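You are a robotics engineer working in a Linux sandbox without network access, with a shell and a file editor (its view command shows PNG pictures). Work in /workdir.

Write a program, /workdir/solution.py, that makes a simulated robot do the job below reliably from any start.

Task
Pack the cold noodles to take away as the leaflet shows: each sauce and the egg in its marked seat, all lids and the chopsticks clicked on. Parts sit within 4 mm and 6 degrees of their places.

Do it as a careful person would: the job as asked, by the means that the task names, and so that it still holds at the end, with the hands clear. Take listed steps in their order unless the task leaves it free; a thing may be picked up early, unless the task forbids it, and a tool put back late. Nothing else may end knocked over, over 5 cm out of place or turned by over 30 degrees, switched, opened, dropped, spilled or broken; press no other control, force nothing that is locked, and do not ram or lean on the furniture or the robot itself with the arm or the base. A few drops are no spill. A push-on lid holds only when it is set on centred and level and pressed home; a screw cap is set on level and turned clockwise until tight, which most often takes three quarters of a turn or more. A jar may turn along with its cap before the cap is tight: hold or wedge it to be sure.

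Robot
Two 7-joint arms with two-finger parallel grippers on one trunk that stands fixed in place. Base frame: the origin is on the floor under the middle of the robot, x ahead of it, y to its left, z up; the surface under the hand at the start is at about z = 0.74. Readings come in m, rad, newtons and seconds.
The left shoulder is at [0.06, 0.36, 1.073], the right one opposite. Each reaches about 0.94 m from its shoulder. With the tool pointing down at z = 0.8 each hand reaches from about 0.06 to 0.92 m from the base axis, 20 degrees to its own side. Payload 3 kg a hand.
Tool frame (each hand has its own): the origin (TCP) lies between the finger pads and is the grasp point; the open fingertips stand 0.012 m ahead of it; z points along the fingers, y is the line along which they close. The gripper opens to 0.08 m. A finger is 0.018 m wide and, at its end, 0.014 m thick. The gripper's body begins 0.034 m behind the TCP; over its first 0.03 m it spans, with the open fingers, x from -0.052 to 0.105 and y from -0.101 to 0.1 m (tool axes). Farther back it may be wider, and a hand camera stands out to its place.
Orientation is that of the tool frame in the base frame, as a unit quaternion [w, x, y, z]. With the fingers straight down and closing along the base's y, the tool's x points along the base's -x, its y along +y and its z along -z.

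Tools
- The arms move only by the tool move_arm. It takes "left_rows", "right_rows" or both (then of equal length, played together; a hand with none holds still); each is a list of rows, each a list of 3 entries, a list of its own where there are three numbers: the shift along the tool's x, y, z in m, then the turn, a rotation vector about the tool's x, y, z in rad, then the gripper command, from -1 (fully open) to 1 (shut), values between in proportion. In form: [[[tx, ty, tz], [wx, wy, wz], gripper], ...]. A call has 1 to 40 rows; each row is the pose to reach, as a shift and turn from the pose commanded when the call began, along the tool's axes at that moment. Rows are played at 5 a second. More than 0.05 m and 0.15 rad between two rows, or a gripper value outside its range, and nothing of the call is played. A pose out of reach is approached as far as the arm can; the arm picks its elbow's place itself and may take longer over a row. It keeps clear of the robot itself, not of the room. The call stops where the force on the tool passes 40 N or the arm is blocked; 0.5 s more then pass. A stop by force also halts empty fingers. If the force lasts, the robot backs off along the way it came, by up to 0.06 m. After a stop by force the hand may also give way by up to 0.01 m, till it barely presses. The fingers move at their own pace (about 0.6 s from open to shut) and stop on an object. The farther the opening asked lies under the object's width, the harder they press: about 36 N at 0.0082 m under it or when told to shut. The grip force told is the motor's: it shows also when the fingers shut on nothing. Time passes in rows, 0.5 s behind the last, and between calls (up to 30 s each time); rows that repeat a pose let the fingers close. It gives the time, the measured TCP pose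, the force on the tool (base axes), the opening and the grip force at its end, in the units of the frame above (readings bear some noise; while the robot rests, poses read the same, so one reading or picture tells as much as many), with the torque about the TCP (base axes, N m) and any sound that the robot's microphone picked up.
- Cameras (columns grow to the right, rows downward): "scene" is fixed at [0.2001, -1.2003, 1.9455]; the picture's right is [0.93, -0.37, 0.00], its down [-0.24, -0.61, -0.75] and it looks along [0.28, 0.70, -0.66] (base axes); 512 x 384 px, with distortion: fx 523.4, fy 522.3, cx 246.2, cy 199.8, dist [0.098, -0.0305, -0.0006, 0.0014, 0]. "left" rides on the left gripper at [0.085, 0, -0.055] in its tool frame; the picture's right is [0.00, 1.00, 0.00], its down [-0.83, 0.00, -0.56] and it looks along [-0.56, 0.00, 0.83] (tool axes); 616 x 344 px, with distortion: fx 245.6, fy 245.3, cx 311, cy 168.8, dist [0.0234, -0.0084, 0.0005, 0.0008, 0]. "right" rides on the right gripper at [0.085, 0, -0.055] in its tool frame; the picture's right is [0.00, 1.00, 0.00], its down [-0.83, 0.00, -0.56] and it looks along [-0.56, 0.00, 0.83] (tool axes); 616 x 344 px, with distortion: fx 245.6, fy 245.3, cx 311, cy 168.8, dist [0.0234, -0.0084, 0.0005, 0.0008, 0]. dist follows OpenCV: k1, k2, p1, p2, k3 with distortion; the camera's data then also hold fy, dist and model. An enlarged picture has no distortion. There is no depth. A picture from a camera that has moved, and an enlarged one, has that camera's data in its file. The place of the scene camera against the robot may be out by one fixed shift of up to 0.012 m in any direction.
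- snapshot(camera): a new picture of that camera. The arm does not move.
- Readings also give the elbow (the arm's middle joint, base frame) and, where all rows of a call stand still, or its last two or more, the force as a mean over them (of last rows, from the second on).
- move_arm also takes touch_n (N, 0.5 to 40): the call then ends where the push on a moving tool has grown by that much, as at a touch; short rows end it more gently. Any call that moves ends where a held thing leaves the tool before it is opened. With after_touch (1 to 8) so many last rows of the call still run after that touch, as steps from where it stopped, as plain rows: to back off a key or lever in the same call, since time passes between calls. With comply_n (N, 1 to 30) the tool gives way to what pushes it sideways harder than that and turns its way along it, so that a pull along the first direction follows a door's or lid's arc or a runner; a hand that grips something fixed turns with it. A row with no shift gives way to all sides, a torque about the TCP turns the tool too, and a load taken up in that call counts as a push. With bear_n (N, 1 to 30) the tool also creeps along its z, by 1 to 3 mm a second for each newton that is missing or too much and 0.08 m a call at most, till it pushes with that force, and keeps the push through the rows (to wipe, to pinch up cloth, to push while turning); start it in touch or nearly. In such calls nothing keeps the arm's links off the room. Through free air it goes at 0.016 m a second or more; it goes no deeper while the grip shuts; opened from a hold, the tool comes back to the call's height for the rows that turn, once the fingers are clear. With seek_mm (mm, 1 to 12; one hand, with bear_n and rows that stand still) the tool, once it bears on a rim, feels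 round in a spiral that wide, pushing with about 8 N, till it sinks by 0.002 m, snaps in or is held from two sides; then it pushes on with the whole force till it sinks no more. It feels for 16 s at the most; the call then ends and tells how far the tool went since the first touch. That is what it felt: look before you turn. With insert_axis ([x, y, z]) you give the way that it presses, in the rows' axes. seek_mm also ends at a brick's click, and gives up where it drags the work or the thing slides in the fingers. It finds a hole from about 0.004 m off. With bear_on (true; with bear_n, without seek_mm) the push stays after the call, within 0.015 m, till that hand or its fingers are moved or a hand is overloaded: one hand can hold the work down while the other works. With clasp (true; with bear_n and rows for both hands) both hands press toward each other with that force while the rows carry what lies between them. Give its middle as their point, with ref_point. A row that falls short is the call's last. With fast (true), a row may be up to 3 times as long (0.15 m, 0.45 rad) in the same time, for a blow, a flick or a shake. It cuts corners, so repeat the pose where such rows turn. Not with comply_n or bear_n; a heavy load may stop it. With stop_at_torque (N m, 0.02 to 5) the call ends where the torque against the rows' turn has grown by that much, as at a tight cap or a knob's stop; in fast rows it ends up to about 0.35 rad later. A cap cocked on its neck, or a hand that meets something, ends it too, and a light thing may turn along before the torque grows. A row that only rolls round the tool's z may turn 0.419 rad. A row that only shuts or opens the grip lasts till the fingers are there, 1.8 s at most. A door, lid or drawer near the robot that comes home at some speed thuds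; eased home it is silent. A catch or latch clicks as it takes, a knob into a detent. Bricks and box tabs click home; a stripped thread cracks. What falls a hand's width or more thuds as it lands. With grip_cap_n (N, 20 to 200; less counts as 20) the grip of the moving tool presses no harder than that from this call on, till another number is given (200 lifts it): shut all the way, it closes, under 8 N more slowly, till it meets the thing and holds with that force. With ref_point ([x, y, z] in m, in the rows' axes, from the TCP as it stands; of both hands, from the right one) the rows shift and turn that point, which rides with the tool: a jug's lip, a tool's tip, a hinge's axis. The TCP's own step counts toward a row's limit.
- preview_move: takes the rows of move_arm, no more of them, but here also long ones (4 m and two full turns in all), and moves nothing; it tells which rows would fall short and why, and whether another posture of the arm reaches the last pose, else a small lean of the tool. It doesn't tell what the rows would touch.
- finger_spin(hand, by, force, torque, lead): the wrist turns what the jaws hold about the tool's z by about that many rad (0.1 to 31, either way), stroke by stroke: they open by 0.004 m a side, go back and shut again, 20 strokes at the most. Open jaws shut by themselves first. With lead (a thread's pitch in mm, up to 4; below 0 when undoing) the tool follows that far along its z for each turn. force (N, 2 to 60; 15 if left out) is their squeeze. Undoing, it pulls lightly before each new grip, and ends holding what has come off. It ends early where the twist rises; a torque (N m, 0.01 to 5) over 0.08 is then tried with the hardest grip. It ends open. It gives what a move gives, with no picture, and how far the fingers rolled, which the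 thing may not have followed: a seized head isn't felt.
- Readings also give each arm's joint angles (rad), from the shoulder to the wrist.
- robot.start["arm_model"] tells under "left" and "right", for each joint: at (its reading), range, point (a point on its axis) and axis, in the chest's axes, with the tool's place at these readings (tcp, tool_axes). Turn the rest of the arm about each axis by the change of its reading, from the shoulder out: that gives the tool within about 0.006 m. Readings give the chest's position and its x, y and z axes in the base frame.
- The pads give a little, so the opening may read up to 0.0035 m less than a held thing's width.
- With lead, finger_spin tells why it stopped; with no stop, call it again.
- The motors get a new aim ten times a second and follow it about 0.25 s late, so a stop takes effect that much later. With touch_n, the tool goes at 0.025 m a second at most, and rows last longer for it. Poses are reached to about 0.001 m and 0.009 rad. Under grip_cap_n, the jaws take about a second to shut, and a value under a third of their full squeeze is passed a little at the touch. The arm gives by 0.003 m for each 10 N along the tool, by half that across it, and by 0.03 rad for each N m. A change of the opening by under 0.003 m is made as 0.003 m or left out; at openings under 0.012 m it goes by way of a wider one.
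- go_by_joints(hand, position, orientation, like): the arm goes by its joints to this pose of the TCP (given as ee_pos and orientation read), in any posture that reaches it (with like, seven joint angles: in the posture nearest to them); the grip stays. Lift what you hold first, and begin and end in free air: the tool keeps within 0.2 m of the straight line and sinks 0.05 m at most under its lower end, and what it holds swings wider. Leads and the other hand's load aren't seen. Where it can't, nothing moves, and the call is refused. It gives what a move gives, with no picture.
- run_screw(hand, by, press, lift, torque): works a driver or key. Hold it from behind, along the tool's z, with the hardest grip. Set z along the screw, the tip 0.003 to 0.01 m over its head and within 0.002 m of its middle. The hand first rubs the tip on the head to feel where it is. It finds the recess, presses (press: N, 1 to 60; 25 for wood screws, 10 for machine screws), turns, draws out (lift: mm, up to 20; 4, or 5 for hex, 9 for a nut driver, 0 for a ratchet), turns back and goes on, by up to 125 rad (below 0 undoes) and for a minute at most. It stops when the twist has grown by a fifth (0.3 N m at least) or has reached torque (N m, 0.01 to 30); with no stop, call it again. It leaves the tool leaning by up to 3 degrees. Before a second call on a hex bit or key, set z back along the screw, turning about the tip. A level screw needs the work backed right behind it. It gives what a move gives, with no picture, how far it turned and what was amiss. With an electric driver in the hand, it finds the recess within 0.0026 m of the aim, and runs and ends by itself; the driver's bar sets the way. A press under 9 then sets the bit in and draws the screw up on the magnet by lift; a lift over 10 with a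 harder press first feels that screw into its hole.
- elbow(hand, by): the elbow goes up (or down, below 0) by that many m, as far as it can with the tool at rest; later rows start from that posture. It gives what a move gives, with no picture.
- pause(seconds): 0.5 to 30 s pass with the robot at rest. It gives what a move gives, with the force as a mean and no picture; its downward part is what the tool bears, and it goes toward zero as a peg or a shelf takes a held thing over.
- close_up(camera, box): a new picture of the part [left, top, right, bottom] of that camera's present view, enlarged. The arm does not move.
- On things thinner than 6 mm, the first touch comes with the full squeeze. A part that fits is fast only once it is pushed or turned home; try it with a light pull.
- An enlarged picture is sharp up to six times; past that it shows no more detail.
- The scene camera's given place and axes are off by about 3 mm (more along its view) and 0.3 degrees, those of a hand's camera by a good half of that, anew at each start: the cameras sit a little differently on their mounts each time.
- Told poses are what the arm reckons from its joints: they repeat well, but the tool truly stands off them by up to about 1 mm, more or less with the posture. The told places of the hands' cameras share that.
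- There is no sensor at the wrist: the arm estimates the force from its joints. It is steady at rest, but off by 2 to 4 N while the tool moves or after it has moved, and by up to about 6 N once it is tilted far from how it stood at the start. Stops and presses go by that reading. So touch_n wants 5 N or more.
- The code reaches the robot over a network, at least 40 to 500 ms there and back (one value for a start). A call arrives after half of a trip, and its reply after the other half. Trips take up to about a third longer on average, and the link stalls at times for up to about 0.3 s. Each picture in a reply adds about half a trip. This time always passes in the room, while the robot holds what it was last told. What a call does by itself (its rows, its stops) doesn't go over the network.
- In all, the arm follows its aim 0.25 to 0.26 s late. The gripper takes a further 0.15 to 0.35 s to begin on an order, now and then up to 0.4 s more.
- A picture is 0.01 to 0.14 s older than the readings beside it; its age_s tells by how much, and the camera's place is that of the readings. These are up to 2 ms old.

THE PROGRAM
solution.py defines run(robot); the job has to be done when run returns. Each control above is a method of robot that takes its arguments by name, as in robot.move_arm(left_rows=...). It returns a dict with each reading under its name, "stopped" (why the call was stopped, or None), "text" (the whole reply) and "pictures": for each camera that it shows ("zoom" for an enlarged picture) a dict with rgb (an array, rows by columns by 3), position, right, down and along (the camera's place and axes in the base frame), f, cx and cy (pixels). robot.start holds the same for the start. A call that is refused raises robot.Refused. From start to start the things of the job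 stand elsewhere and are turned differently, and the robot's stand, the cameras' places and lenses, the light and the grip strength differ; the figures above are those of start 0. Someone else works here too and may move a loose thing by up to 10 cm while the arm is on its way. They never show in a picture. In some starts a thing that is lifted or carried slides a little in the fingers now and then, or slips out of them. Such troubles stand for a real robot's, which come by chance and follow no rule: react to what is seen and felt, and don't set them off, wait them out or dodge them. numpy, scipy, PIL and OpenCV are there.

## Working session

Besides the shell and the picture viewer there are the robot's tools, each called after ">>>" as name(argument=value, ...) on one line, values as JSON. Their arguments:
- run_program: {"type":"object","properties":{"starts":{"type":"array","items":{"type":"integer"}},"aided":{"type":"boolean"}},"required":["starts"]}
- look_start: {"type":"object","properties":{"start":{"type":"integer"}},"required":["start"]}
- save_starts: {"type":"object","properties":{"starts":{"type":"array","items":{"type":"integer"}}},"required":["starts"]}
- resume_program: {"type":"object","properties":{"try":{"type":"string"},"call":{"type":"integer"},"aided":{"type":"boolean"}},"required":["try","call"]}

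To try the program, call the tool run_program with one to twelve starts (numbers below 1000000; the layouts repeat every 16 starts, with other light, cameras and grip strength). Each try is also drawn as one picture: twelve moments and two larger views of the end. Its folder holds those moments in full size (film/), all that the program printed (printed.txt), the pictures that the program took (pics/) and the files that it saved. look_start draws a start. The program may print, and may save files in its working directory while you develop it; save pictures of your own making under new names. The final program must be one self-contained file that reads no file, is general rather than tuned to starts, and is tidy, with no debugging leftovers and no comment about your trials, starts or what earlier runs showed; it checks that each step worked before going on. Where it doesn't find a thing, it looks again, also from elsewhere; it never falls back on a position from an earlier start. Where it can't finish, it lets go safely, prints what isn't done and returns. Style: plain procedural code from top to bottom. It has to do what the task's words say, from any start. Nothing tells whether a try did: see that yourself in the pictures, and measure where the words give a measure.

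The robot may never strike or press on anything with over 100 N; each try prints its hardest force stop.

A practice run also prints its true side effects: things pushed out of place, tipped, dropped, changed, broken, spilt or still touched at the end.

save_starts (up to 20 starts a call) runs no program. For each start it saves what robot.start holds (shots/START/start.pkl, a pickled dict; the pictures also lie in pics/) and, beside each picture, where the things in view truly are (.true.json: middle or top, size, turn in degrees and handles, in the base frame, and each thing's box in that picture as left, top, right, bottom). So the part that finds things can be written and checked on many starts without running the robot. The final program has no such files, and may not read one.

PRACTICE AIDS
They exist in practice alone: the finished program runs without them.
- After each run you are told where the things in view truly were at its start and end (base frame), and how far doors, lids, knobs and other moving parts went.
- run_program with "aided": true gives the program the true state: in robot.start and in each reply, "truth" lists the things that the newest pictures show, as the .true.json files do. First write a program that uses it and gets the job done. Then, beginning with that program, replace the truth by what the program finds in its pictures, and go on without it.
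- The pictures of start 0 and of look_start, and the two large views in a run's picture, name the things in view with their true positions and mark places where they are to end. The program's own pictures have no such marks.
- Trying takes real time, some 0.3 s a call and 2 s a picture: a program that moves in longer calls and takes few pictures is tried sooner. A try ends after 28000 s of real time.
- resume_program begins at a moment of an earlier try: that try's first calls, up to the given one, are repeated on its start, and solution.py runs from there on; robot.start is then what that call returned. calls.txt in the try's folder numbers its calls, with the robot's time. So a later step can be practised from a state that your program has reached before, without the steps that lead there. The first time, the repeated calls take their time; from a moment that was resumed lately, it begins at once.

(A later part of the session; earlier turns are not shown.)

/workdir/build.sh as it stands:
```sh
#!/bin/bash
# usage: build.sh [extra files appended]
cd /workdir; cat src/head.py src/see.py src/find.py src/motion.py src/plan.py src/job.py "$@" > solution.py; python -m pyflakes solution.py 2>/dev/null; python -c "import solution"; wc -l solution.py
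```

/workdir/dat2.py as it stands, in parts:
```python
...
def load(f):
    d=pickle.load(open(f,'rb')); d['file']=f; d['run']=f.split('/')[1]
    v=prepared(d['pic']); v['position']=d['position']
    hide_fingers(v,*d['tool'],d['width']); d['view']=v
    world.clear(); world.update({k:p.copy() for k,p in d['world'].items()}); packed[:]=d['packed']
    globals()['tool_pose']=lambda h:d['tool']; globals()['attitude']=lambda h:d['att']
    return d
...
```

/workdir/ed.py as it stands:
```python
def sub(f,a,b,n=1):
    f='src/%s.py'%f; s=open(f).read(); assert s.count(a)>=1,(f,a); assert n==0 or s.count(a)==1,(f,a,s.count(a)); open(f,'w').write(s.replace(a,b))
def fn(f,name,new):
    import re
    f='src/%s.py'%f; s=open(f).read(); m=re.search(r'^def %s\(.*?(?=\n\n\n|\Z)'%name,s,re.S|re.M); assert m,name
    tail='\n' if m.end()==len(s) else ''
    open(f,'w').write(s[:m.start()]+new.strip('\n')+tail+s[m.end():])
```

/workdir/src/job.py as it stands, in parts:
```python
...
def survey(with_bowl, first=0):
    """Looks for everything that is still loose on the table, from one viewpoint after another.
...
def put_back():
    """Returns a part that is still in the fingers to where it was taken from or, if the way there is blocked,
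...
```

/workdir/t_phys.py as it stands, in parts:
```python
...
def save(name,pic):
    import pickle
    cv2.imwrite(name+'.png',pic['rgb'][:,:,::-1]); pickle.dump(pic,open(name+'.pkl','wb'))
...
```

```bash
cd /workdir; for d in runs/00[3-9]* runs/01[0-4]*; do echo $d $(ls $d | tr '\n' ' '); done; ls pics
```

```text
runs/003_start0 bowl.pkl bowl.png calls.txt chop.pkl chop.png cup.pkl cup.png dome.pkl dome.png film film.png ins.pkl ins.png ins2.pkl ins2.png leaf.pkl leaf.png leafz0.pkl leafz0.png leafz1.pkl leafz1.png lid.pkl lid.png pics printed.txt solution.py
runs/004_start0 bowlside.pkl bowlside.png bowltop.pkl bowltop.png bowltop2.pkl bowltop2.png calls.txt cupside.pkl cupside.png cupside2.pkl cupside2.png domeside.pkl domeside.png domeside2.pkl domeside2.png dometop.pkl dometop.png eggside.pkl eggside.png film film.png insside.pkl insside.png instop.pkl instop.png l0.pkl l0.png leafz0.pkl leafz0.png leafz1.pkl leafz1.png leafz2.pkl leafz2.png leafz3.pkl leafz3.png leafz4.pkl leafz4.png leafz5.pkl leafz5.png leafz6.pkl leafz6.png leafz7.pkl leafz7.png leafz8.pkl leafz8.png lidside.pkl lidside.png pics printed.txt r0.pkl r0.png solution.py
runs/005_start0 calls.txt film film.png h0.pkl h0.png h1.pkl h1.png h2.pkl h2.png h3.pkl h3.png h4.pkl h4.png h5.pkl h5.png pics printed.txt r0.pkl r0.png r1.pkl r1.png solution.py
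runs/006_start0 c0.pkl c0.png c1.pkl c1.png c2.pkl c2.png c3.pkl c3.png calls.txt film film.png i0.pkl i0.png i1.pkl i1.png i2.pkl i2.png i3.pkl i3.png l0.pkl l0.png l1.pkl l1.png l2.pkl l2.png l3.pkl l3.png pics printed.txt solution.py
runs/007_start0 calls.txt d0.pkl d0.png d1.pkl d1.png d2.pkl d2.png d3.pkl d3.png d4.pkl d4.png e0.pkl e0.png e1.pkl e1.png e2.pkl e2.png e3.pkl e3.png film film.png l3.pkl l3.png pics printed.txt solution.py
runs/008_start0 calls.txt film film.png p0.pkl p0.png p1.pkl p1.png p2.pkl p2.png p3.pkl p3.png p4.pkl p4.png p5.pkl p5.png pics printed.txt solution.py
runs/009_start0 a.pkl a.png calls.txt film film.png l2.pkl l2.png l3.pkl l3.png l4.pkl l4.png m2.pkl m2.png m3.pkl m3.png m4.pkl m4.png pics printed.txt solution.py
runs/010_start0 calls.txt film film.png pics printed.txt solution.py
runs/011_start0 calls.txt film film.png printed.txt solution.py
runs/012_start0 calls.txt film film.png pics printed.txt solution.py x.pkl x.png
runs/013_start0 calls.txt film film.png pics printed.txt solution.py x.pkl x.png
runs/014_start3 001_survey0.pkl 002_survey1.pkl 003_survey0.pkl 004_survey1.pkl 005_hover_insert.pkl 006_held_insert.pkl 007_put_insert.pkl 008_hover_chilli.pkl 009_held_chilli.pkl 010_put_chilli.pkl 011_hover_vinegar.pkl 012_held_vinegar.pkl 013_put_vinegar.pkl 014_hover_sesame.pkl 015_held_sesame.pkl 016_put_sesame.pkl 017_hover_lid1.pkl 018_held_lid1.pkl 019_put_lid1.pkl 020_hover_lid2.pkl 021_held_lid2.pkl 022_put_lid2.pkl 023_hover_lid3.pkl 024_held_lid3.pkl 025_put_lid3.pkl 026_hover_egg.pkl 027_held_egg.pkl 028_hover_egg.pkl 029_held_egg.pkl 030_put_egg.pkl 031_hover_dome.pkl 032_hover_dome.pkl 033_held_dome.pkl 034_put_dome.pkl 035_pressed_dome.pkl 036_hover_pack.pkl 037_held_pack.pkl 038_put_pack.pkl 039_pressed_pack.pkl calls.txt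 film film.png pics printed.txt solution.py
```

```bash
cd /workdir; python -c "
from PIL import Image
ims=[Image.open('runs/004_start0/leafz%d.png'%i) for i in range(9)]
print([i.size for i in ims])
w,h=ims[0].size
s=640/w
W,H=640,int(h*s)
M=Image.new('RGB',(3*W,3*H))
for k,i in enumerate(ims): M.paste(i.resize((W,H)),((k%3)*W,(k//3)*H))
M.save('v/leaf_all.png')
"
```

```text
[(616, 346), (616, 346), (616, 346), (616, 346), (616, 346), (616, 346), (616, 346), (616, 346), (616, 346)]
```

View /workdir/v/leaf_all.png

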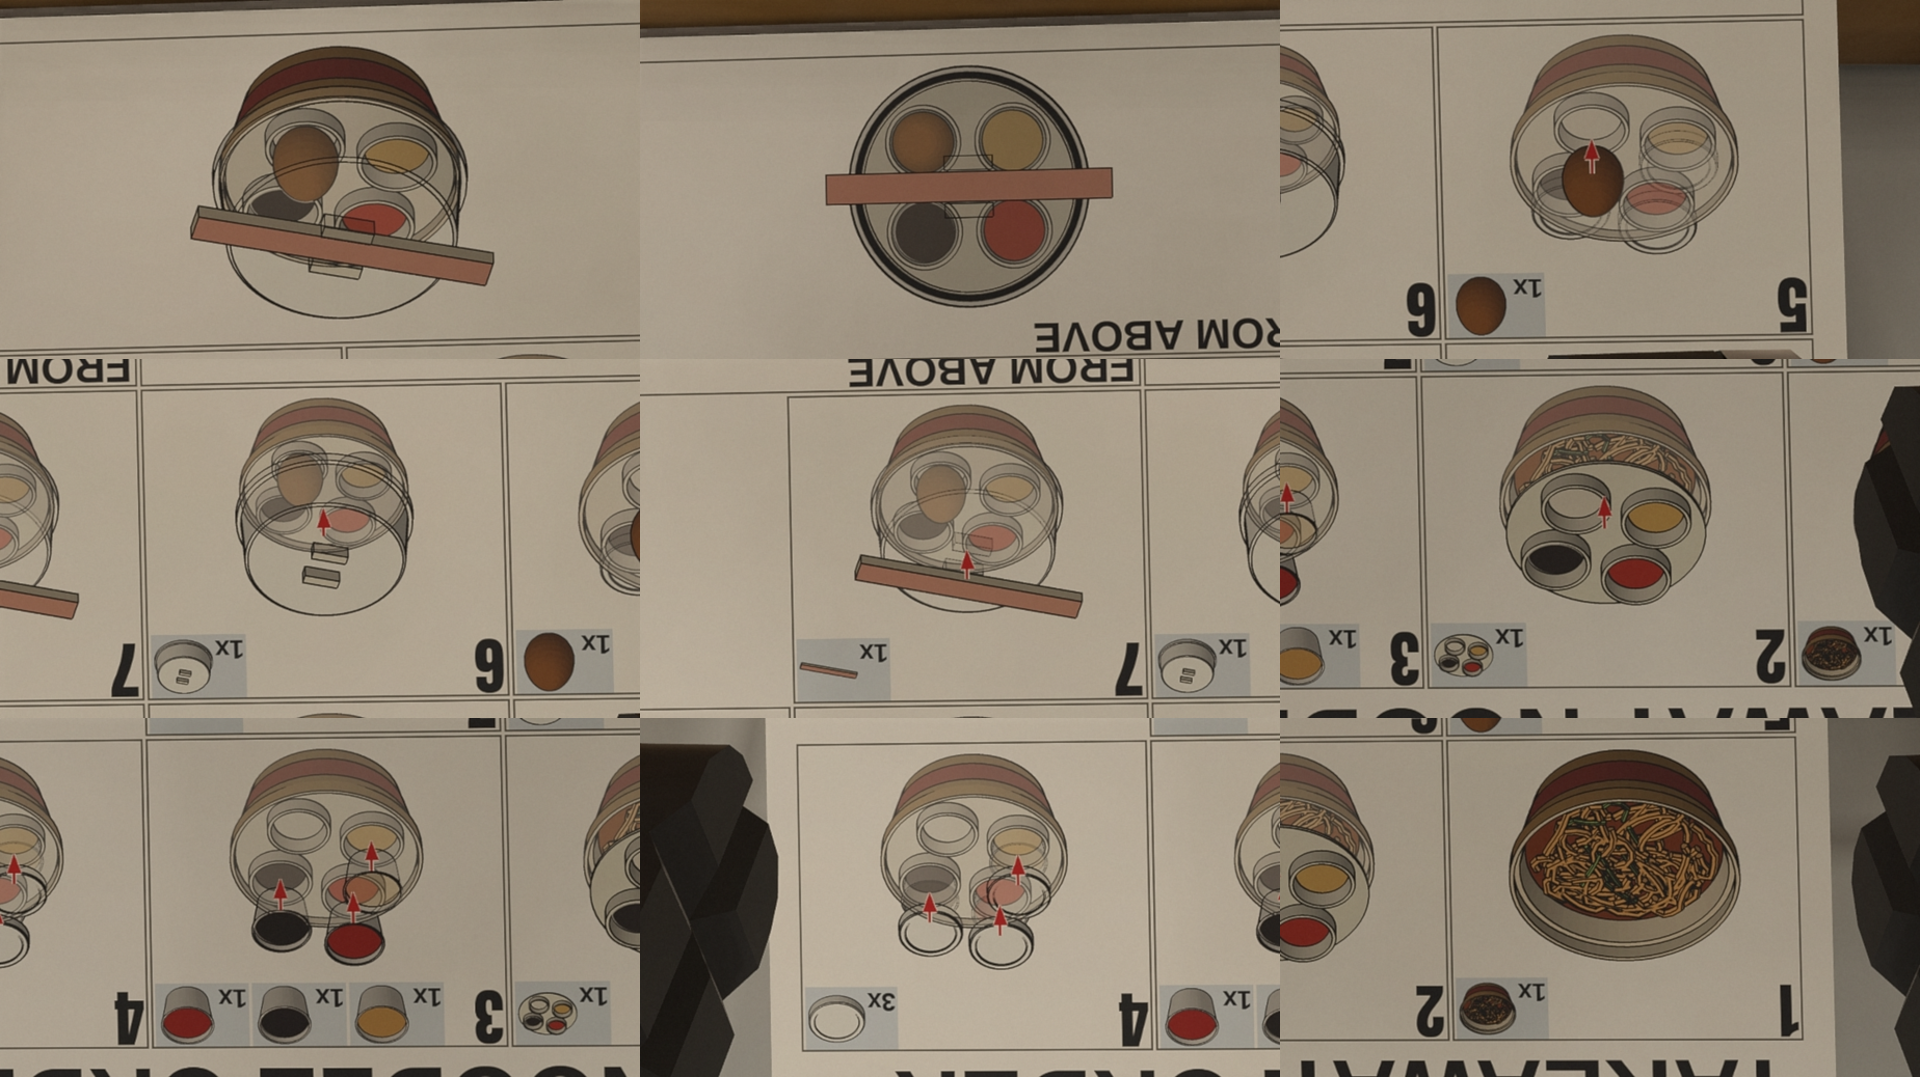

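View /workdir/start0/pics/000_scene.png

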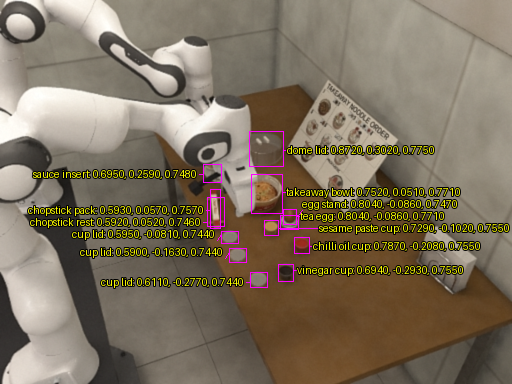

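```bash
cd /workdir; cp -r src old/src_057; ./build.sh; grep -n -i "truth\|open(\|pickle\|print(" solution.py; awk 'length>120' solution.py | wc -l; md5sum solution.py
```

```text
1124 solution.py
1119:        print('The noodles are packed.')
1121:        print(f'Stopped, {trouble}. Not done:', ', '.join(name for name in STEPS if name not in packed))
0
f3924055c10c6a5fb2103b38ddbaf785  solution.py
```

>>> run_program(starts=[5000,5001,5002,5003,5004,5005,5006,5007,5008,5009,5010,5011])

```text
start 5000: the program ran to its end; ended at 476 s after 235 calls; force stops 0; side effects: none; picture: runs/058_start5000/film.png
truly, at the start (base frame, m): takeaway bowl middle [0.761, 0.045, 0.771], turned -101.0 degrees; sauce insert middle [0.659, 0.268, 0.748], turned -67.0 degrees; chilli oil cup middle [0.726, -0.16, 0.755], turned -98.0 degrees; vinegar cup middle [0.782, -0.236, 0.755], turned -61.0 degrees; sesame paste cup middle [0.739, -0.091, 0.755], turned -89.0 degrees; tea egg middle [0.815, -0.126, 0.771], turned -88.0 degrees; cup lid middle [0.588, -0.089, 0.744], turned -95.0 degrees; cup lid middle [0.642, -0.18, 0.744], turned -73.0 degrees; cup lid middle [0.633, -0.279, 0.744], turned -86.0 degrees; dome lid middle [0.864, 0.294, 0.775], turned -77.0 degrees; chopstick pack middle [0.594, 0.059, 0.757], turned -99.0 degrees; chopstick rest middle [0.593, 0.055, 0.746], turned -99.0 degrees; egg stand middle [0.815, -0.126, 0.747], turned -88.0 degrees
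truly, at the end (base frame, m): takeaway bowl middle [0.761, 0.045, 0.771], turned -101.0 degrees; sauce insert middle [0.762, 0.045, 0.8], turned -90.0 degrees; chilli oil cup middle [0.792, 0.074, 0.811], turned 39.0 degrees; vinegar cup middle [0.792, 0.015, 0.811], turned 99.0 degrees; sesame paste cup middle [0.733, 0.075, 0.811], turned 144.0 degrees; tea egg middle [0.731, 0.015, 0.823], turned -17.0 degrees; cup lid middle [0.793, 0.074, 0.826], turned -119.0 degrees; cup lid middle [0.792, 0.015, 0.824], turned 175.0 degrees; cup lid middle [0.733, 0.075, 0.824], turned -37.0 degrees; dome lid middle [0.761, 0.044, 0.832], turned -91.0 degrees; chopstick pack middle [0.761, 0.044, 0.86], turned -90.0 degrees
The noodles are packed.

start 5001: the program ran to its end; ended at 548 s after 263 calls; force stops 0; side effects: none; picture: runs/058_start5001/film.png
truly, at the start (base frame, m): takeaway bowl middle [0.775, 0.078, 0.771], turned -85.0 degrees; sauce insert middle [0.641, 0.285, 0.748], turned -77.0 degrees; chilli oil cup middle [0.775, -0.178, 0.755], turned -103.0 degrees; vinegar cup middle [0.76, -0.256, 0.755], turned -77.0 degrees; sesame paste cup middle [0.694, -0.076, 0.755], turned -102.0 degrees; tea egg middle [0.801, -0.087, 0.771], turned -104.0 degrees; cup lid middle [0.607, -0.088, 0.744], turned -70.0 degrees; cup lid middle [0.599, -0.165, 0.744], turned -84.0 degrees; cup lid middle [0.68, -0.321, 0.744], turned -77.0 degrees; dome lid middle [0.841, 0.3, 0.775], turned -87.0 degrees; chopstick pack middle [0.605, 0.066, 0.757], turned -99.0 degrees; chopstick rest middle [0.604, 0.061, 0.746], turned -99.0 degrees; egg stand middle [0.801, -0.087, 0.747], turned -104.0 degrees
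truly, at the end (base frame, m): takeaway bowl middle [0.777, 0.079, 0.771], turned -85.0 degrees; sauce insert middle [0.777, 0.08, 0.8], turned -90.0 degrees; chilli oil cup middle [0.806, 0.111, 0.811], turned 0.0 degrees; vinegar cup middle [0.807, 0.051, 0.811], turned 39.0 degrees; sesame paste cup middle [0.747, 0.11, 0.811], turned -141.0 degrees; tea egg middle [0.746, 0.049, 0.823], turned -16.0 degrees; cup lid middle [0.806, 0.111, 0.824], turned -86.0 degrees; cup lid middle [0.807, 0.051, 0.824], turned 147.0 degrees; cup lid middle [0.748, 0.109, 0.826], turned -21.0 degrees; dome lid middle [0.777, 0.079, 0.832], turned -89.0 degrees; chopstick pack middle [0.777, 0.077, 0.86], turned -90.0 degrees
The noodles are packed.

start 5002: the program ran to its end; ended at 430 s after 231 calls; force stops 0; side effects: none; picture: runs/058_start5002/film.png
truly, at the start (base frame, m): takeaway bowl middle [0.778, 0.06, 0.771], turned -89.0 degrees; sauce insert middle [0.666, 0.293, 0.748], turned -105.0 degrees; chilli oil cup middle [0.701, -0.154, 0.755], turned -93.0 degrees; vinegar cup middle [0.722, -0.237, 0.755], turned -103.0 degrees; sesame paste cup middle [0.756, -0.059, 0.755], turned -90.0 degrees; tea egg middle [0.8, -0.143, 0.771], turned -63.0 degrees; cup lid middle [0.628, -0.097, 0.744], turned -86.0 degrees; cup lid middle [0.597, -0.184, 0.744], turned -95.0 degrees; cup lid middle [0.595, -0.291, 0.744], turned -115.0 degrees; dome lid middle [0.871, 0.297, 0.775], turned -75.0 degrees; chopstick pack middle [0.63, 0.06, 0.757], turned -102.0 degrees; chopstick rest middle [0.629, 0.055, 0.746], turned -102.0 degrees; egg stand middle [0.8, -0.143, 0.747], turned -63.0 degrees
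truly, at the end (base frame, m): takeaway bowl middle [0.778, 0.06, 0.771], turned -89.0 degrees; sauce insert middle [0.778, 0.06, 0.8], turned -90.0 degrees; chilli oil cup middle [0.809, 0.089, 0.811], turned -53.0 degrees; vinegar cup middle [0.808, 0.029, 0.811], turned 60.0 degrees; sesame paste cup middle [0.749, 0.09, 0.811], turned -177.0 degrees; tea egg middle [0.748, 0.03, 0.823], turned 22.0 degrees; cup lid middle [0.809, 0.089, 0.824], turned -98.0 degrees; cup lid middle [0.808, 0.029, 0.824], turned 137.0 degrees; cup lid middle [0.749, 0.09, 0.824], turned -55.0 degrees; dome lid middle [0.778, 0.06, 0.831], turned -90.0 degrees; chopstick pack middle [0.778, 0.06, 0.859], turned -91.0 degrees
The noodles are packed.

start 5003: the program ran to its end; ended at 424 s after 229 calls; force stops 0; side effects: none; picture: runs/058_start5003/film.png
truly, at the start (base frame, m): takeaway bowl middle [0.759, 0.061, 0.771], turned -79.0 degrees; sauce insert middle [0.629, 0.256, 0.748], turned -90.0 degrees; chilli oil cup middle [0.696, -0.168, 0.755], turned -72.0 degrees; vinegar cup middle [0.824, -0.274, 0.755], turned -53.0 degrees; sesame paste cup middle [0.698, -0.08, 0.755], turned -95.0 degrees; tea egg middle [0.798, -0.101, 0.771], turned -106.0 degrees; cup lid middle [0.59, -0.094, 0.744], turned -102.0 degrees; cup lid middle [0.578, -0.176, 0.744], turned -91.0 degrees; cup lid middle [0.609, -0.277, 0.744], turned -76.0 degrees; dome lid middle [0.83, 0.287, 0.775], turned -85.0 degrees; chopstick pack middle [0.597, 0.066, 0.757], turned -84.0 degrees; chopstick rest middle [0.597, 0.061, 0.746], turned -84.0 degrees; egg stand middle [0.798, -0.101, 0.747], turned -106.0 degrees
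truly, at the end (base frame, m): takeaway bowl middle [0.76, 0.061, 0.771], turned -79.0 degrees; sauce insert middle [0.761, 0.06, 0.8], turned -89.0 degrees; chilli oil cup middle [0.79, 0.089, 0.811], turned -8.0 degrees; vinegar cup middle [0.791, 0.03, 0.811], turned 70.0 degrees; sesame paste cup middle [0.73, 0.089, 0.811], turned -131.0 degrees; tea egg middle [0.732, 0.03, 0.823], turned -110.0 degrees; cup lid middle [0.789, 0.09, 0.826], turned -97.0 degrees; cup lid middle [0.791, 0.03, 0.824], turned 122.0 degrees; cup lid middle [0.73, 0.089, 0.824], turned -20.0 degrees; dome lid middle [0.76, 0.061, 0.831], turned -89.0 degrees; chopstick pack middle [0.76, 0.06, 0.86], turned -89.0 degrees
The noodles are packed.

start 5004: the program ran to its end; ended at 515 s after 246 calls; force stops 0; side effects: none; picture: runs/058_start5004/film.png
truly, at the start (base frame, m): takeaway bowl middle [0.778, 0.085, 0.771], turned -91.0 degrees; sauce insert middle [0.661, 0.269, 0.748], turned -79.0 degrees; chilli oil cup middle [0.792, -0.055, 0.755], turned -61.0 degrees; vinegar cup middle [0.689, -0.222, 0.755], turned -72.0 degrees; sesame paste cup middle [0.713, -0.122, 0.755], turned -91.0 degrees; tea egg middle [0.804, -0.168, 0.771], turned -57.0 degrees; cup lid middle [0.644, -0.09, 0.744], turned -82.0 degrees; cup lid middle [0.597, -0.168, 0.744], turned -83.0 degrees; cup lid middle [0.674, -0.316, 0.744], turned -61.0 degrees; dome lid middle [0.847, 0.282, 0.775], turned -93.0 degrees; chopstick pack middle [0.65, 0.052, 0.757], turned -90.0 degrees; chopstick rest middle [0.65, 0.047, 0.746], turned -90.0 degrees; egg stand middle [0.804, -0.168, 0.747], turned -57.0 degrees
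truly, at the end (base frame, m): takeaway bowl middle [0.778, 0.085, 0.771], turned -91.0 degrees; sauce insert middle [0.779, 0.086, 0.8], turned -91.0 degrees; chilli oil cup middle [0.809, 0.116, 0.811], turned -93.0 degrees; vinegar cup middle [0.809, 0.057, 0.811], turned 16.0 degrees; sesame paste cup middle [0.751, 0.117, 0.811], turned -39.0 degrees; tea egg middle [0.748, 0.056, 0.823], turned 32.0 degrees; cup lid middle [0.809, 0.116, 0.824], turned -90.0 degrees; cup lid middle [0.809, 0.057, 0.824], turned 150.0 degrees; cup lid middle [0.751, 0.117, 0.824], turned -9.0 degrees; dome lid middle [0.778, 0.085, 0.831], turned -91.0 degrees; chopstick pack middle [0.778, 0.085, 0.859], turned -90.0 degrees
The noodles are packed.

start 5005: the program ran to its end; ended at 410 s after 226 calls; force stops 0; side effects: none; picture: runs/058_start5005/film.png
truly, at the start (base frame, m): takeaway bowl middle [0.787, 0.034, 0.771], turned -89.0 degrees; sauce insert middle [0.639, 0.255, 0.748], turned -99.0 degrees; chilli oil cup middle [0.725, -0.177, 0.755], turned -98.0 degrees; vinegar cup middle [0.706, -0.269, 0.755], turned -72.0 degrees; sesame paste cup middle [0.717, -0.104, 0.755], turned -80.0 degrees; tea egg middle [0.811, -0.109, 0.771], turned -124.0 degrees; cup lid middle [0.617, -0.097, 0.744], turned -88.0 degrees; cup lid middle [0.623, -0.183, 0.744], turned -96.0 degrees; cup lid middle [0.621, -0.285, 0.744], turned -68.0 degrees; dome lid middle [0.827, 0.229, 0.775], turned -88.0 degrees; chopstick pack middle [0.617, 0.046, 0.757], turned -121.0 degrees; chopstick rest middle [0.614, 0.041, 0.746], turned -121.0 degrees; egg stand middle [0.811, -0.109, 0.747], turned -124.0 degrees
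truly, at the end (base frame, m): takeaway bowl middle [0.787, 0.033, 0.771], turned -89.0 degrees; sauce insert middle [0.789, 0.032, 0.8], turned -90.0 degrees; chilli oil cup middle [0.819, 0.061, 0.811], turned -29.0 degrees; vinegar cup middle [0.818, 0.002, 0.811], turned 47.0 degrees; sesame paste cup middle [0.76, 0.062, 0.811], turned -104.0 degrees; tea egg middle [0.759, 0.004, 0.823], turned -124.0 degrees; cup lid middle [0.818, 0.002, 0.824], turned 124.0 degrees; cup lid middle [0.819, 0.061, 0.826], turned -84.0 degrees; cup lid middle [0.761, 0.062, 0.826], turned -12.0 degrees; dome lid middle [0.787, 0.033, 0.831], turned -89.0 degrees; chopstick pack middle [0.787, 0.034, 0.86], turned -88.0 degrees
The noodles are packed.

start 5006: the program ran to its end; ended at 443 s after 229 calls; force stops 0; side effects: none; picture: runs/058_start5006/film.png
truly, at the start (base frame, m): takeaway bowl middle [0.742, 0.052, 0.771], turned -76.0 degrees; sauce insert middle [0.659, 0.252, 0.748], turned -94.0 degrees; chilli oil cup middle [0.7, -0.179, 0.755], turned -90.0 degrees; vinegar cup middle [0.846, -0.251, 0.755], turned -99.0 degrees; sesame paste cup middle [0.688, -0.103, 0.755], turned -81.0 degrees; tea egg middle [0.804, -0.098, 0.771], turned -62.0 degrees; cup lid middle [0.603, -0.094, 0.744], turned -91.0 degrees; cup lid middle [0.623, -0.181, 0.744], turned -83.0 degrees; cup lid middle [0.637, -0.275, 0.744], turned -106.0 degrees; dome lid middle [0.839, 0.275, 0.775], turned -84.0 degrees; chopstick pack middle [0.596, 0.052, 0.757], turned -85.0 degrees; chopstick rest middle [0.596, 0.047, 0.746], turned -85.0 degrees; egg stand middle [0.804, -0.098, 0.747], turned -62.0 degrees
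truly, at the end (base frame, m): takeaway bowl middle [0.744, 0.052, 0.771], turned -76.0 degrees; sauce insert middle [0.745, 0.051, 0.8], turned -90.0 degrees; chilli oil cup middle [0.774, 0.08, 0.811], turned -51.0 degrees; vinegar cup middle [0.775, 0.021, 0.811], turned 37.0 degrees; sesame paste cup middle [0.717, 0.08, 0.811], turned -118.0 degrees; tea egg middle [0.715, 0.02, 0.823], turned 19.0 degrees; cup lid middle [0.774, 0.08, 0.826], turned -108.0 degrees; cup lid middle [0.775, 0.021, 0.824], turned 52.0 degrees; cup lid middle [0.717, 0.08, 0.826], turned -54.0 degrees; dome lid middle [0.744, 0.052, 0.831], turned -89.0 degrees; chopstick pack middle [0.744, 0.051, 0.859], turned -89.0 degrees
The noodles are packed.

start 5007: the program ran to its end; ended at 426 s after 231 calls; force stops 0; side effects: none; picture: runs/058_start5007/film.png
truly, at the start (base frame, m): takeaway bowl middle [0.774, 0.056, 0.771], turned -93.0 degrees; sauce insert middle [0.626, 0.255, 0.748], turned -95.0 degrees; chilli oil cup middle [0.709, -0.19, 0.755], turned -81.0 degrees; vinegar cup middle [0.799, -0.257, 0.755], turned -83.0 degrees; sesame paste cup middle [0.733, -0.089, 0.755], turned -108.0 degrees; tea egg middle [0.819, -0.147, 0.771], turned -56.0 degrees; cup lid middle [0.641, -0.086, 0.744], turned -88.0 degrees; cup lid middle [0.624, -0.166, 0.744], turned -96.0 degrees; cup lid middle [0.701, -0.269, 0.744], turned -88.0 degrees; dome lid middle [0.827, 0.279, 0.775], turned -89.0 degrees; chopstick pack middle [0.636, 0.055, 0.757], turned -100.0 degrees; chopstick rest middle [0.635, 0.05, 0.746], turned -100.0 degrees; egg stand middle [0.819, -0.147, 0.747], turned -56.0 degrees
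truly, at the end (base frame, m): takeaway bowl middle [0.775, 0.056, 0.771], turned -94.0 degrees; sauce insert middle [0.776, 0.057, 0.8], turned -90.0 degrees; chilli oil cup middle [0.805, 0.087, 0.811], turned -6.0 degrees; vinegar cup middle [0.806, 0.027, 0.811], turned 62.0 degrees; sesame paste cup middle [0.747, 0.087, 0.811], turned -37.0 degrees; tea egg middle [0.747, 0.027, 0.823], turned 24.0 degrees; cup lid middle [0.805, 0.087, 0.826], turned -124.0 degrees; cup lid middle [0.747, 0.087, 0.824], turned -55.0 degrees; cup lid middle [0.806, 0.027, 0.824], turned 40.0 degrees; dome lid middle [0.775, 0.056, 0.832], turned -90.0 degrees; chopstick pack middle [0.775, 0.056, 0.86], turned -89.0 degrees
The noodles are packed.

start 5008: the program ran to its end; ended at 485 s after 240 calls; force stops 0; side effects: none; picture: runs/058_start5008/film.png
truly, at the start (base frame, m): takeaway bowl middle [0.752, 0.051, 0.771], turned -103.0 degrees; sauce insert middle [0.695, 0.259, 0.748], turned -88.0 degrees; chilli oil cup middle [0.787, -0.208, 0.755], turned -102.0 degrees; vinegar cup middle [0.694, -0.293, 0.755], turned -62.0 degrees; sesame paste cup middle [0.729, -0.102, 0.755], turned -100.0 degrees; tea egg middle [0.804, -0.086, 0.771], turned -90.0 degrees; cup lid middle [0.595, -0.081, 0.744], turned -89.0 degrees; cup lid middle [0.59, -0.163, 0.744], turned -81.0 degrees; cup lid middle [0.611, -0.277, 0.744], turned -118.0 degrees; dome lid middle [0.872, 0.302, 0.775], turned -85.0 degrees; chopstick pack middle [0.593, 0.057, 0.757], turned -105.0 degrees; chopstick rest middle [0.592, 0.052, 0.746], turned -105.0 degrees
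truly, at the end (base frame, m): takeaway bowl middle [0.753, 0.051, 0.771], turned -103.0 degrees; sauce insert middle [0.753, 0.05, 0.8], turned -90.0 degrees; chilli oil cup middle [0.782, 0.08, 0.811], turned -19.0 degrees; vinegar cup middle [0.781, 0.02, 0.811], turned 74.0 degrees; sesame paste cup middle [0.722, 0.08, 0.811], turned -108.0 degrees; tea egg middle [0.724, 0.021, 0.823], turned -102.0 degrees; cup lid middle [0.782, 0.08, 0.824], turned -130.0 degrees; cup lid middle [0.781, 0.02, 0.824], turned 143.0 degrees; cup lid middle [0.722, 0.08, 0.824], turned -63.0 degrees; dome lid middle [0.753, 0.051, 0.831], turned -90.0 degrees; chopstick pack middle [0.753, 0.052, 0.859], turned -90.0 degrees
The noodles are packed.

start 5009: the program ran to its end; ended at 432 s after 228 calls; force stops 0; side effects: none; picture: runs/058_start5009/film.png
truly, at the start (base frame, m): takeaway bowl middle [0.76, 0.061, 0.771], turned -107.0 degrees; sauce insert middle [0.643, 0.253, 0.748], turned -93.0 degrees; chilli oil cup middle [0.774, -0.184, 0.755], turned -73.0 degrees; vinegar cup middle [0.769, -0.27, 0.755], turned -105.0 degrees; sesame paste cup middle [0.727, -0.083, 0.755], turned -84.0 degrees; tea egg middle [0.813, -0.099, 0.771], turned -75.0 degrees; cup lid middle [0.58, -0.092, 0.744], turned -100.0 degrees; cup lid middle [0.604, -0.172, 0.744], turned -88.0 degrees; cup lid middle [0.688, -0.263, 0.744], turned -66.0 degrees; dome lid middle [0.835, 0.276, 0.775], turned -79.0 degrees; chopstick pack middle [0.585, 0.065, 0.757], turned -81.0 degrees; chopstick rest middle [0.585, 0.06, 0.746], turned -81.0 degrees
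truly, at the end (base frame, m): takeaway bowl middle [0.762, 0.061, 0.771], turned -107.0 degrees; sauce insert middle [0.762, 0.061, 0.8], turned -91.0 degrees; chilli oil cup middle [0.793, 0.091, 0.811], turned 42.0 degrees; vinegar cup middle [0.792, 0.031, 0.811], turned 15.0 degrees; sesame paste cup middle [0.732, 0.089, 0.811], turned -103.0 degrees; tea egg middle [0.731, 0.031, 0.823], turned -87.0 degrees; cup lid middle [0.793, 0.091, 0.824], turned -123.0 degrees; cup lid middle [0.792, 0.031, 0.824], turned 140.0 degrees; cup lid middle [0.732, 0.089, 0.824], turned -22.0 degrees; dome lid middle [0.762, 0.061, 0.831], turned -90.0 degrees; chopstick pack middle [0.762, 0.06, 0.86], turned -90.0 degrees
The noodles are packed.

start 5010: the program ran to its end; ended at 489 s after 239 calls; force stops 0; side effects: none; picture: runs/058_start5010/film.png
truly, at the start (base frame, m): takeaway bowl middle [0.789, 0.053, 0.771], turned -101.0 degrees; sauce insert middle [0.636, 0.282, 0.748], turned -100.0 degrees; chilli oil cup middle [0.691, -0.18, 0.755], turned -66.0 degrees; vinegar cup middle [0.714, -0.281, 0.755], turned -103.0 degrees; sesame paste cup middle [0.745, -0.089, 0.755], turned -82.0 degrees; tea egg middle [0.813, -0.168, 0.771], turned -75.0 degrees; cup lid middle [0.63, -0.098, 0.744], turned -83.0 degrees; cup lid middle [0.577, -0.174, 0.744], turned -80.0 degrees; cup lid middle [0.633, -0.307, 0.744], turned -129.0 degrees; dome lid middle [0.834, 0.289, 0.775], turned -97.0 degrees; chopstick pack middle [0.571, 0.063, 0.757], turned -92.0 degrees; chopstick rest middle [0.571, 0.058, 0.746], turned -92.0 degrees; egg stand middle [0.813, -0.168, 0.747], turned -75.0 degrees
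truly, at the end (base frame, m): takeaway bowl middle [0.79, 0.053, 0.771], turned -101.0 degrees; sauce insert middle [0.792, 0.054, 0.8], turned -90.0 degrees; chilli oil cup middle [0.822, 0.085, 0.811], turned -3.0 degrees; vinegar cup middle [0.821, 0.025, 0.811], turned 12.0 degrees; sesame paste cup middle [0.763, 0.083, 0.811], turned -10.0 degrees; tea egg middle [0.761, 0.024, 0.823], turned 9.0 degrees; cup lid middle [0.821, 0.025, 0.824], turned 153.0 degrees; cup lid middle [0.822, 0.085, 0.824], turned -75.0 degrees; cup lid middle [0.763, 0.084, 0.824], turned -73.0 degrees; dome lid middle [0.79, 0.054, 0.832], turned -90.0 degrees; chopstick pack middle [0.79, 0.052, 0.86], turned -90.0 degrees
The noodles are packed.

start 5011: the program ran to its end; ended at 436 s after 236 calls; force stops 0; side effects: none; picture: runs/058_start5011/film.png
truly, at the start (base frame, m): takeaway bowl middle [0.793, 0.04, 0.771], turned -92.0 degrees; sauce insert middle [0.64, 0.279, 0.748], turned -98.0 degrees; chilli oil cup middle [0.827, -0.165, 0.755], turned -112.0 degrees; vinegar cup middle [0.702, -0.254, 0.755], turned -129.0 degrees; sesame paste cup middle [0.753, -0.135, 0.755], turned -82.0 degrees; tea egg middle [0.909, -0.097, 0.771], turned -91.0 degrees; cup lid middle [0.606, -0.084, 0.744], turned -96.0 degrees; cup lid middle [0.635, -0.175, 0.744], turned -80.0 degrees; cup lid middle [0.591, -0.286, 0.744], turned -75.0 degrees; dome lid middle [0.868, 0.246, 0.775], turned -120.0 degrees; chopstick pack middle [0.624, 0.056, 0.757], turned -84.0 degrees; chopstick rest middle [0.625, 0.051, 0.746], turned -84.0 degrees
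truly, at the end (base frame, m): takeaway bowl middle [0.794, 0.04, 0.771], turned -92.0 degrees; sauce insert middle [0.795, 0.04, 0.8], turned -90.0 degrees; chilli oil cup middle [0.826, 0.07, 0.811], turned -168.0 degrees; vinegar cup middle [0.825, 0.01, 0.811], turned 31.0 degrees; sesame paste cup middle [0.767, 0.071, 0.811], turned -11.0 degrees; tea egg middle [0.766, 0.011, 0.823], turned 173.0 degrees; cup lid middle [0.826, 0.07, 0.824], turned -105.0 degrees; cup lid middle [0.825, 0.01, 0.824], turned 176.0 degrees; cup lid middle [0.767, 0.071, 0.824], turned -13.0 degrees; dome lid middle [0.794, 0.04, 0.832], turned -90.0 degrees; chopstick pack middle [0.794, 0.039, 0.86], turned -89.0 degrees
The noodles are packed.
```

```bash
cd /workdir; ls runs/058_start5011 runs/058_start5011/film; cat runs/058_start5011/printed.txt; tail -3 runs/058_start5011/calls.txt; ls runs/058_start5011/pics | tail -5; ls runs/057_start1012 | tail -22 | tr '\n' ' '
```

```text
runs/058_start5011:
calls.txt
film
film.png
pics
printed.txt
solution.py

runs/058_start5011/film:
00_0s.png
01_33s.png
02_51s.png
03_79s.png
04_105s.png
05_130s.png
06_155s.png
07_195s.png
08_241s.png
09_301s.png
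10_360s.png
11_436s.png
The noodles are packed.
234 431.2 s snapshot
235 432.4 s move_arm
236 436.1 s move_arm
254_left.png
259_left.json
259_left.png
274_left.json
274_left.png
038_set_down.pk 039_go_over.pk 040_pick_up.pk 041_set_down.pk 042_sits_in_place.pk calls.txt film film.png log.txt pics printed.txt solution.py state_007.pk state_024.pk state_041.pk state_060.pk state_078.pk state_103.pk state_132.pk state_159.pk state_176.pk state_201.pk 
```

```bash
cd /workdir; cat > k101.py <<'E'
import glob,pickle,numpy as np
N={'takeaway bowl':'bowl','sauce insert':'insert','chilli oil cup':'chilli','vinegar cup':'vinegar','sesame paste cup':'sesame','tea egg':'egg','dome lid':'dome','chopstick pack':'chopsticks','cup lid':'lid'}
A={'vinegar':45,'chilli':135,'sesame':225,'egg':315}
h=lambda a:np.array([np.cos(np.radians(a)),np.sin(np.radians(a))])
R=[];L=[]
for d in sorted(glob.glob('runs/04[0-9]_*')+glob.glob('runs/05[0-7]_*')):
    fs=sorted(glob.glob(d+'/[0-9]*.pk'))
    if not fs or 'packed 10' not in open(d+'/printed.txt').read(): continue
    G={}
    for f in fs[-1:]:
        for t in pickle.load(open(f,'rb'))['truth']: G.setdefault(N.get(t['name']),[]).append(t)
    if not all(k in G for k in ('bowl','insert',*A)): continue
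    c=lambda n:np.array(G[n][0]['centre'][:2])
    y=G['insert'][0]['yaw']
    row=[*(c('insert')-c('bowl'))]
    for n in A: row+=[*(c(n)-c('insert')-.042*h(y+A[n]))]
    R.append(row); L.append(d)
R=np.array(R).reshape(-1,5,2)*1000
print(len(R), G['bowl'][0])
print('mean',R.mean(0).round(2).tolist()); print('std',R.std(0).round(2).tolist())
e=np.linalg.norm(R,axis=2); print('max rel parent',e.max(0).round(1))
b=np.linalg.norm(R[:,1:]+R[:,:1],axis=2); print('rel bowl max',b.max(0).round(1),'share>3.5',(b.max(1)>3.5).mean(),'>4',(b.max(1)>4).mean())
for l,x,r in zip(L,b,R):
    if x.max()>3.3: print(l,x.round(1),r.round(1).tolist())
E
python k101.py
```

```text
81 {'name': 'takeaway bowl', 'centre': [0.776, 0.056, 0.771], 'size': [0.152, 0.152, 0.062], 'yaw': -93.0, 'tilt': 0, 'foot_top_z': [0.74, 0.802]}
mean [[0.8, -0.19], [-0.22, 0.17], [-0.11, 0.23], [0.3, -0.02], [-0.29, -0.03]]
std [[0.87, 0.76], [0.76, 0.81], [0.71, 0.73], [0.65, 0.87], [0.91, 0.85]]
max rel parent [2.8 2.4 2.1 2.4 2.8]
rel bowl max [3.4 3.  3.8 3.7] share>3.5 0.037037037037037035 >4 0.0
runs/040_start116 [2.6 2.1 1.8 3.7] [[1.0, -1.0], [1.3, -0.3], [0.3, -0.7], [0.7, 0.3], [0.7, -2.3]]
runs/045_start157 [1.8 2.9 3.8 2.3] [[2.0, -2.0], [-0.7, 0.7], [0.3, 0.3], [0.7, -0.7], [-2.3, -0.3]]
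runs/045_start159 [2.1 2.6 3.7 2.4] [[1.0, 1.0], [0.3, 0.7], [1.3, 0.3], [0.7, 2.3], [0.7, 0.7]]
runs/045_start161 [3.4 3.  2.8 1.3] [[1.0, -2.0], [-1.7, -1.3], [0.3, -0.7], [-0.3, -0.7], [-1.3, 0.7]]
runs/046_start171 [3.3 1.2 2.5 3.1] [[1.0, -1.0], [1.8, -0.8], [-1.2, -0.2], [0.2, -1.2], [0.2, -1.8]]
```

```bash
cd /workdir; cat > judge.py <<'E'
"""rows: start | bowl x y | insert x y yaw | chilli | vinegar | sesame | egg | 3 lids | dome x y yaw | sticks x y yaw (mm, deg)"""
import sys,numpy as np
h=lambda a:np.array([np.cos(np.radians(a)),np.sin(np.radians(a))])
for l in sys.stdin:
    v=np.array(l.split(),float)
    if not len(v): continue
    b,i,iy=v[1:3],v[3:5],v[5]; P=v[6:14].reshape(4,2); Ld=v[14:20].reshape(3,2); d,dy,s,sy=v[20:22],v[22],v[23:25],v[25]
    n=np.linalg.norm
    seats=[n(p-i-42*h(iy+a)) for p,a in zip(P,(135,45,225,315))]
    lids=[n(Ld-p,axis=1).min() for p in P[:3]]
    worst=max(n(i-b),*seats,*lids,n(d-b),n(s-d))
    print(int(v[0]),'worst %.1f mm'%worst,'turn %d deg'%max(abs(dy-iy),abs(sy-dy)),'| insert %.1f'%n(i-b),'seats',np.round(seats,1),'lids',np.round(lids,1),'dome %.1f sticks %.1f'%(n(d-b),n(s-d)))
E
python judge.py <<'E'
5000 761 45 762 45 -90 792 74 792 15 733 75 731 15 793 74 792 15 733 75 761 44 -91 761 44 -90
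5001 777 79 777 80 -90 806 111 807 51 747 110 746 49 806 111 807 51 748 109 777 79 -89 777 77 -90
5002 778 60 778 60 -90 809 89 808 29 749 90 748 30 809 89 808 29 749 90 778 60 -90 778 60 -91
5003 760 61 761 60 -89 790 89 791 30 730 89 732 30 789 90 791 30 730 89 760 61 -89 760 60 -89
5004 778 85 779 86 -91 809 116 809 57 751 117 748 56 809 116 809 57 751 117 778 85 -91 778 85 -90
5005 787 33 789 32 -90 819 61 818 2 760 62 759 4 818 2 819 61 761 62 787 33 -89 787 34 -88
5006 744 52 745 51 -90 774 80 775 21 717 80 715 20 774 80 775 21 717 80 744 52 -89 744 51 -89
5007 775 56 776 57 -90 805 87 806 27 747 87 747 27 805 87 747 87 806 27 775 56 -90 775 56 -89
5008 753 51 753 50 -90 782 80 781 20 722 80 724 21 782 80 781 20 722 80 753 51 -90 753 52 -90
5009 762 61 762 61 -91 793 91 792 31 732 89 731 31 793 91 792 31 732 89 762 61 -90 762 60 -90
5010 790 53 792 54 -90 822 85 821 25 763 83 761 24 821 25 822 85 763 84 790 54 -90 790 52 -90
5011 794 40 795 40 -90 826 70 825 10 767 71 766 11 826 70 825 10 767 71 794 40 -90 794 39 -89
E
```

```text
5000 worst 1.3 mm turn 1 deg | insert 1.0 seats [0.8 0.4 0.8 1.3] lids [1. 0. 0.] dome 1.0 sticks 0.0
5001 worst 2.0 mm turn 1 deg | insert 1.0 seats [1.5 0.8 0.4 1.8] lids [0.  0.  1.4] dome 0.0 sticks 2.0
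5002 worst 1.5 mm turn 1 deg | insert 0.0 seats [1.5 1.3 0.8 0.4] lids [0. 0. 0.] dome 0.0 sticks 0.0
5003 worst 1.4 mm turn 0 deg | insert 1.4 seats [1.2 0.9 0.8 0.3] lids [1.4 0.  0. ] dome 0.0 sticks 1.0
5004 worst 1.5 mm turn 1 deg | insert 1.4 seats [0.9 1.5 1.4 1.1] lids [0. 0. 0.] dome 0.0 sticks 0.0
5005 worst 2.2 mm turn 1 deg | insert 2.2 seats [0.8 0.8 0.8 1.7] lids [0. 0. 1.] dome 0.0 sticks 1.0
5006 worst 1.8 mm turn 1 deg | insert 1.4 seats [1.  0.4 1.8 1.3] lids [0. 0. 0.] dome 0.0 sticks 1.0
5007 worst 1.4 mm turn 1 deg | insert 1.4 seats [0.8 0.4 0.8 0.8] lids [0. 0. 0.] dome 0.0 sticks 0.0
5008 worst 1.7 mm turn 0 deg | insert 1.0 seats [0.8 1.7 1.3 1. ] lids [0. 0. 0.] dome 0.0 sticks 1.0
5009 worst 2.4 mm turn 1 deg | insert 0.0 seats [1.1 0.9 2.4 1.1] lids [0. 0. 0.] dome 0.0 sticks 1.0
5010 worst 2.2 mm turn 0 deg | insert 2.2 seats [1.3 1.  1.  1.3] lids [0. 0. 1.] dome 1.0 sticks 2.0
5011 worst 2.1 mm turn 1 deg | insert 1.0 seats [1.3 0.4 2.1 1. ] lids [0. 0. 0.] dome 0.0 sticks 1.0
```

View /workdir/runs/058_start5001/film.png

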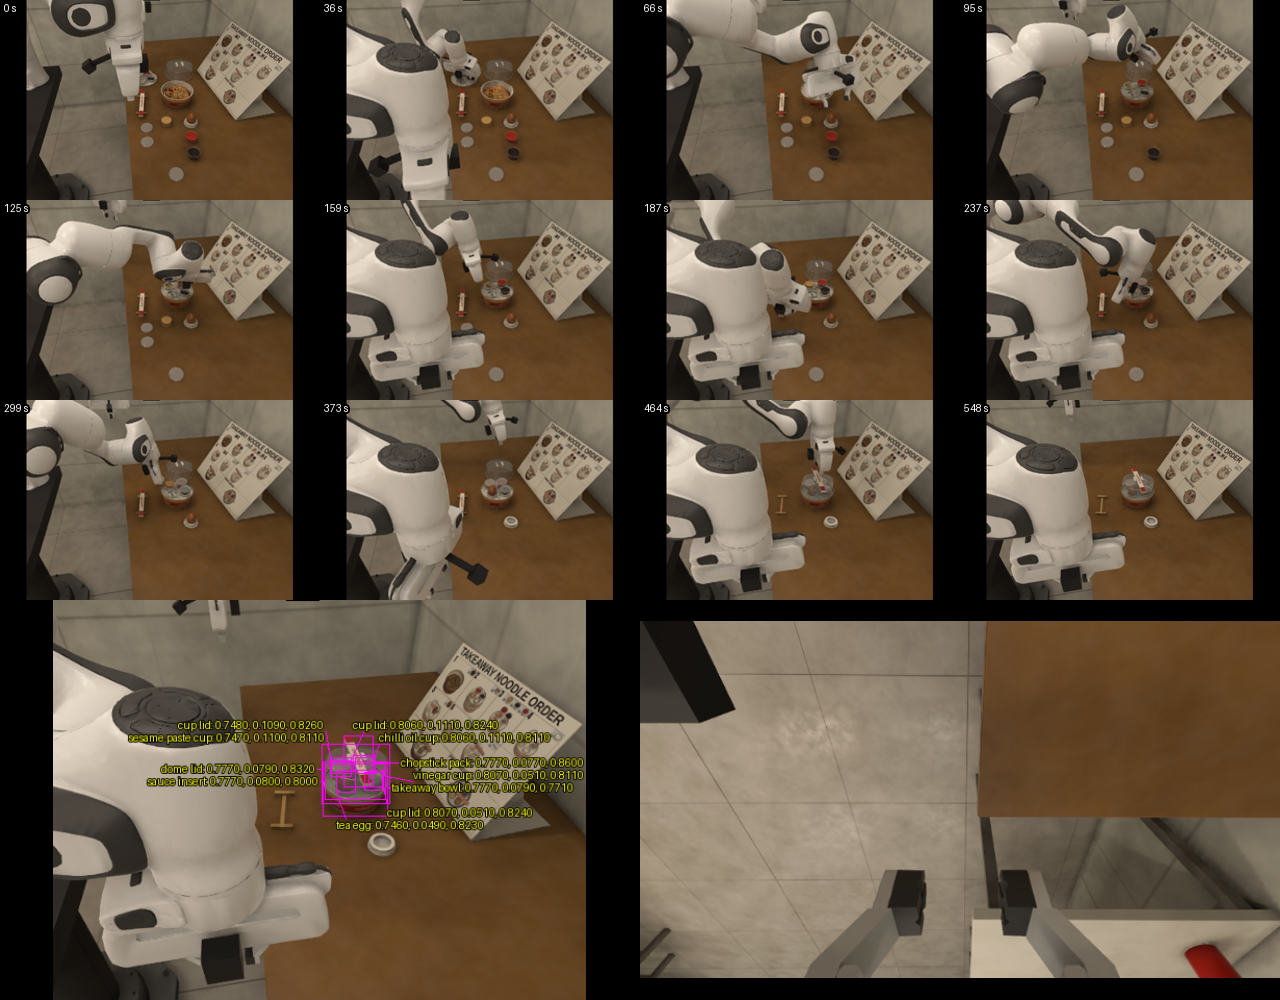

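```bash
cd /workdir; python - <<'E'
from ed import *
sub('src/job.py','''                return
            continue
        bowl_may_have_moved = put_back()
        if name in survey(bowl_may_have_moved, attempt):
''','''                return
            print(f'The {name} did not go home; taking it up again.')
            continue
        was_put_back = put_back()
        mishap = 'had to be put back' if was_put_back else 'slipped out' if held else 'could not be taken up'
        print(f'The {name} {mishap}; looking again.')
        if name in survey(was_put_back, attempt):    # a part is put back if the bowl isn't where it was
''')
E
./build.sh; sed -n '/^def pack/,/^def run/p' solution.py; md5sum solution.py
```

```text
1124 solution.py
def pack(name):
    """Brings a part into its place. After a mishap, it is looked for on the table and then in the bowl."""
    for attempt in range(10):
        grasp = go_over(name)
        held = grasp is not None and pick_up(name, grasp)
        if held and lies(grasp['goal']):
            if put_down(grip_point(kind_of(name), grasp['goal'], *grasp['put'], grasp['offset']), *grasp['put']):
                continue
        elif held and set_down(name, grasp):
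            if made_fast(name):
                packed.append(name)
                return
            continue
        bowl_may_have_moved = put_back()
        if name in survey(bowl_may_have_moved, attempt):
            world[name] = place_of(name)
    raise Trouble(f'the {name} would not go into its place')


def run(robot):
f3924055c10c6a5fb2103b38ddbaf785  solution.pyTraceback (most recent call last):
  File "<stdin>", line 2, in <module>
  File "/workdir/ed.py", line 2, in sub
    f='src/%s.py'%f; s=open(f).read(); assert s.count(a)>=1,(f,a); assert n==0 or s.count(a)==1,(f,a,s.count(a)); open(f,'w').write(s.replace(a,b))
                       ~~~~^^^
FileNotFoundError: [Errno 2] No such file or directory: 'src/src/job.py.py'
```

```bash
cd /workdir; python - <<'E'
from ed import *
sub('job','''                return
            continue
        bowl_may_have_moved = put_back()
        if name in survey(bowl_may_have_moved, attempt):
''','''                return
            print(f'The {name} did not go home; taking it up again.')
            continue
        was_put_back = put_back()
        mishap = 'had to be put back' if was_put_back else 'slipped out' if held else 'could not be taken up'
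        print(f'The {name} {mishap}; looking again.')
        if name in survey(with_bowl=was_put_back, first=attempt):
''')
E
./build.sh; sed -n '/^def pack/,/^def run/p' solution.py; md5sum solution.py
```

```text
1127 solution.py
def pack(name):
    """Brings a part into its place. After a mishap, it is looked for on the table and then in the bowl."""
    for attempt in range(10):
        grasp = go_over(name)
        held = grasp is not None and pick_up(name, grasp)
        if held and lies(grasp['goal']):
            if put_down(grip_point(kind_of(name), grasp['goal'], *grasp['put'], grasp['offset']), *grasp['put']):
                continue
        elif held and set_down(name, grasp):
            if made_fast(name):
                packed.append(name)
                return
            print(f'The {name} did not go home; taking it up again.')
            continue
        was_put_back = put_back()
        mishap = 'had to be put back' if was_put_back else 'slipped out' if held else 'could not be taken up'
        print(f'The {name} {mishap}; looking again.')
        if name in survey(with_bowl=was_put_back, first=attempt):
            world[name] = place_of(name)
    raise Trouble(f'the {name} would not go into its place')


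def run(robot):
1ecee1992b3f1004f038631346c8f003  solution.py
```

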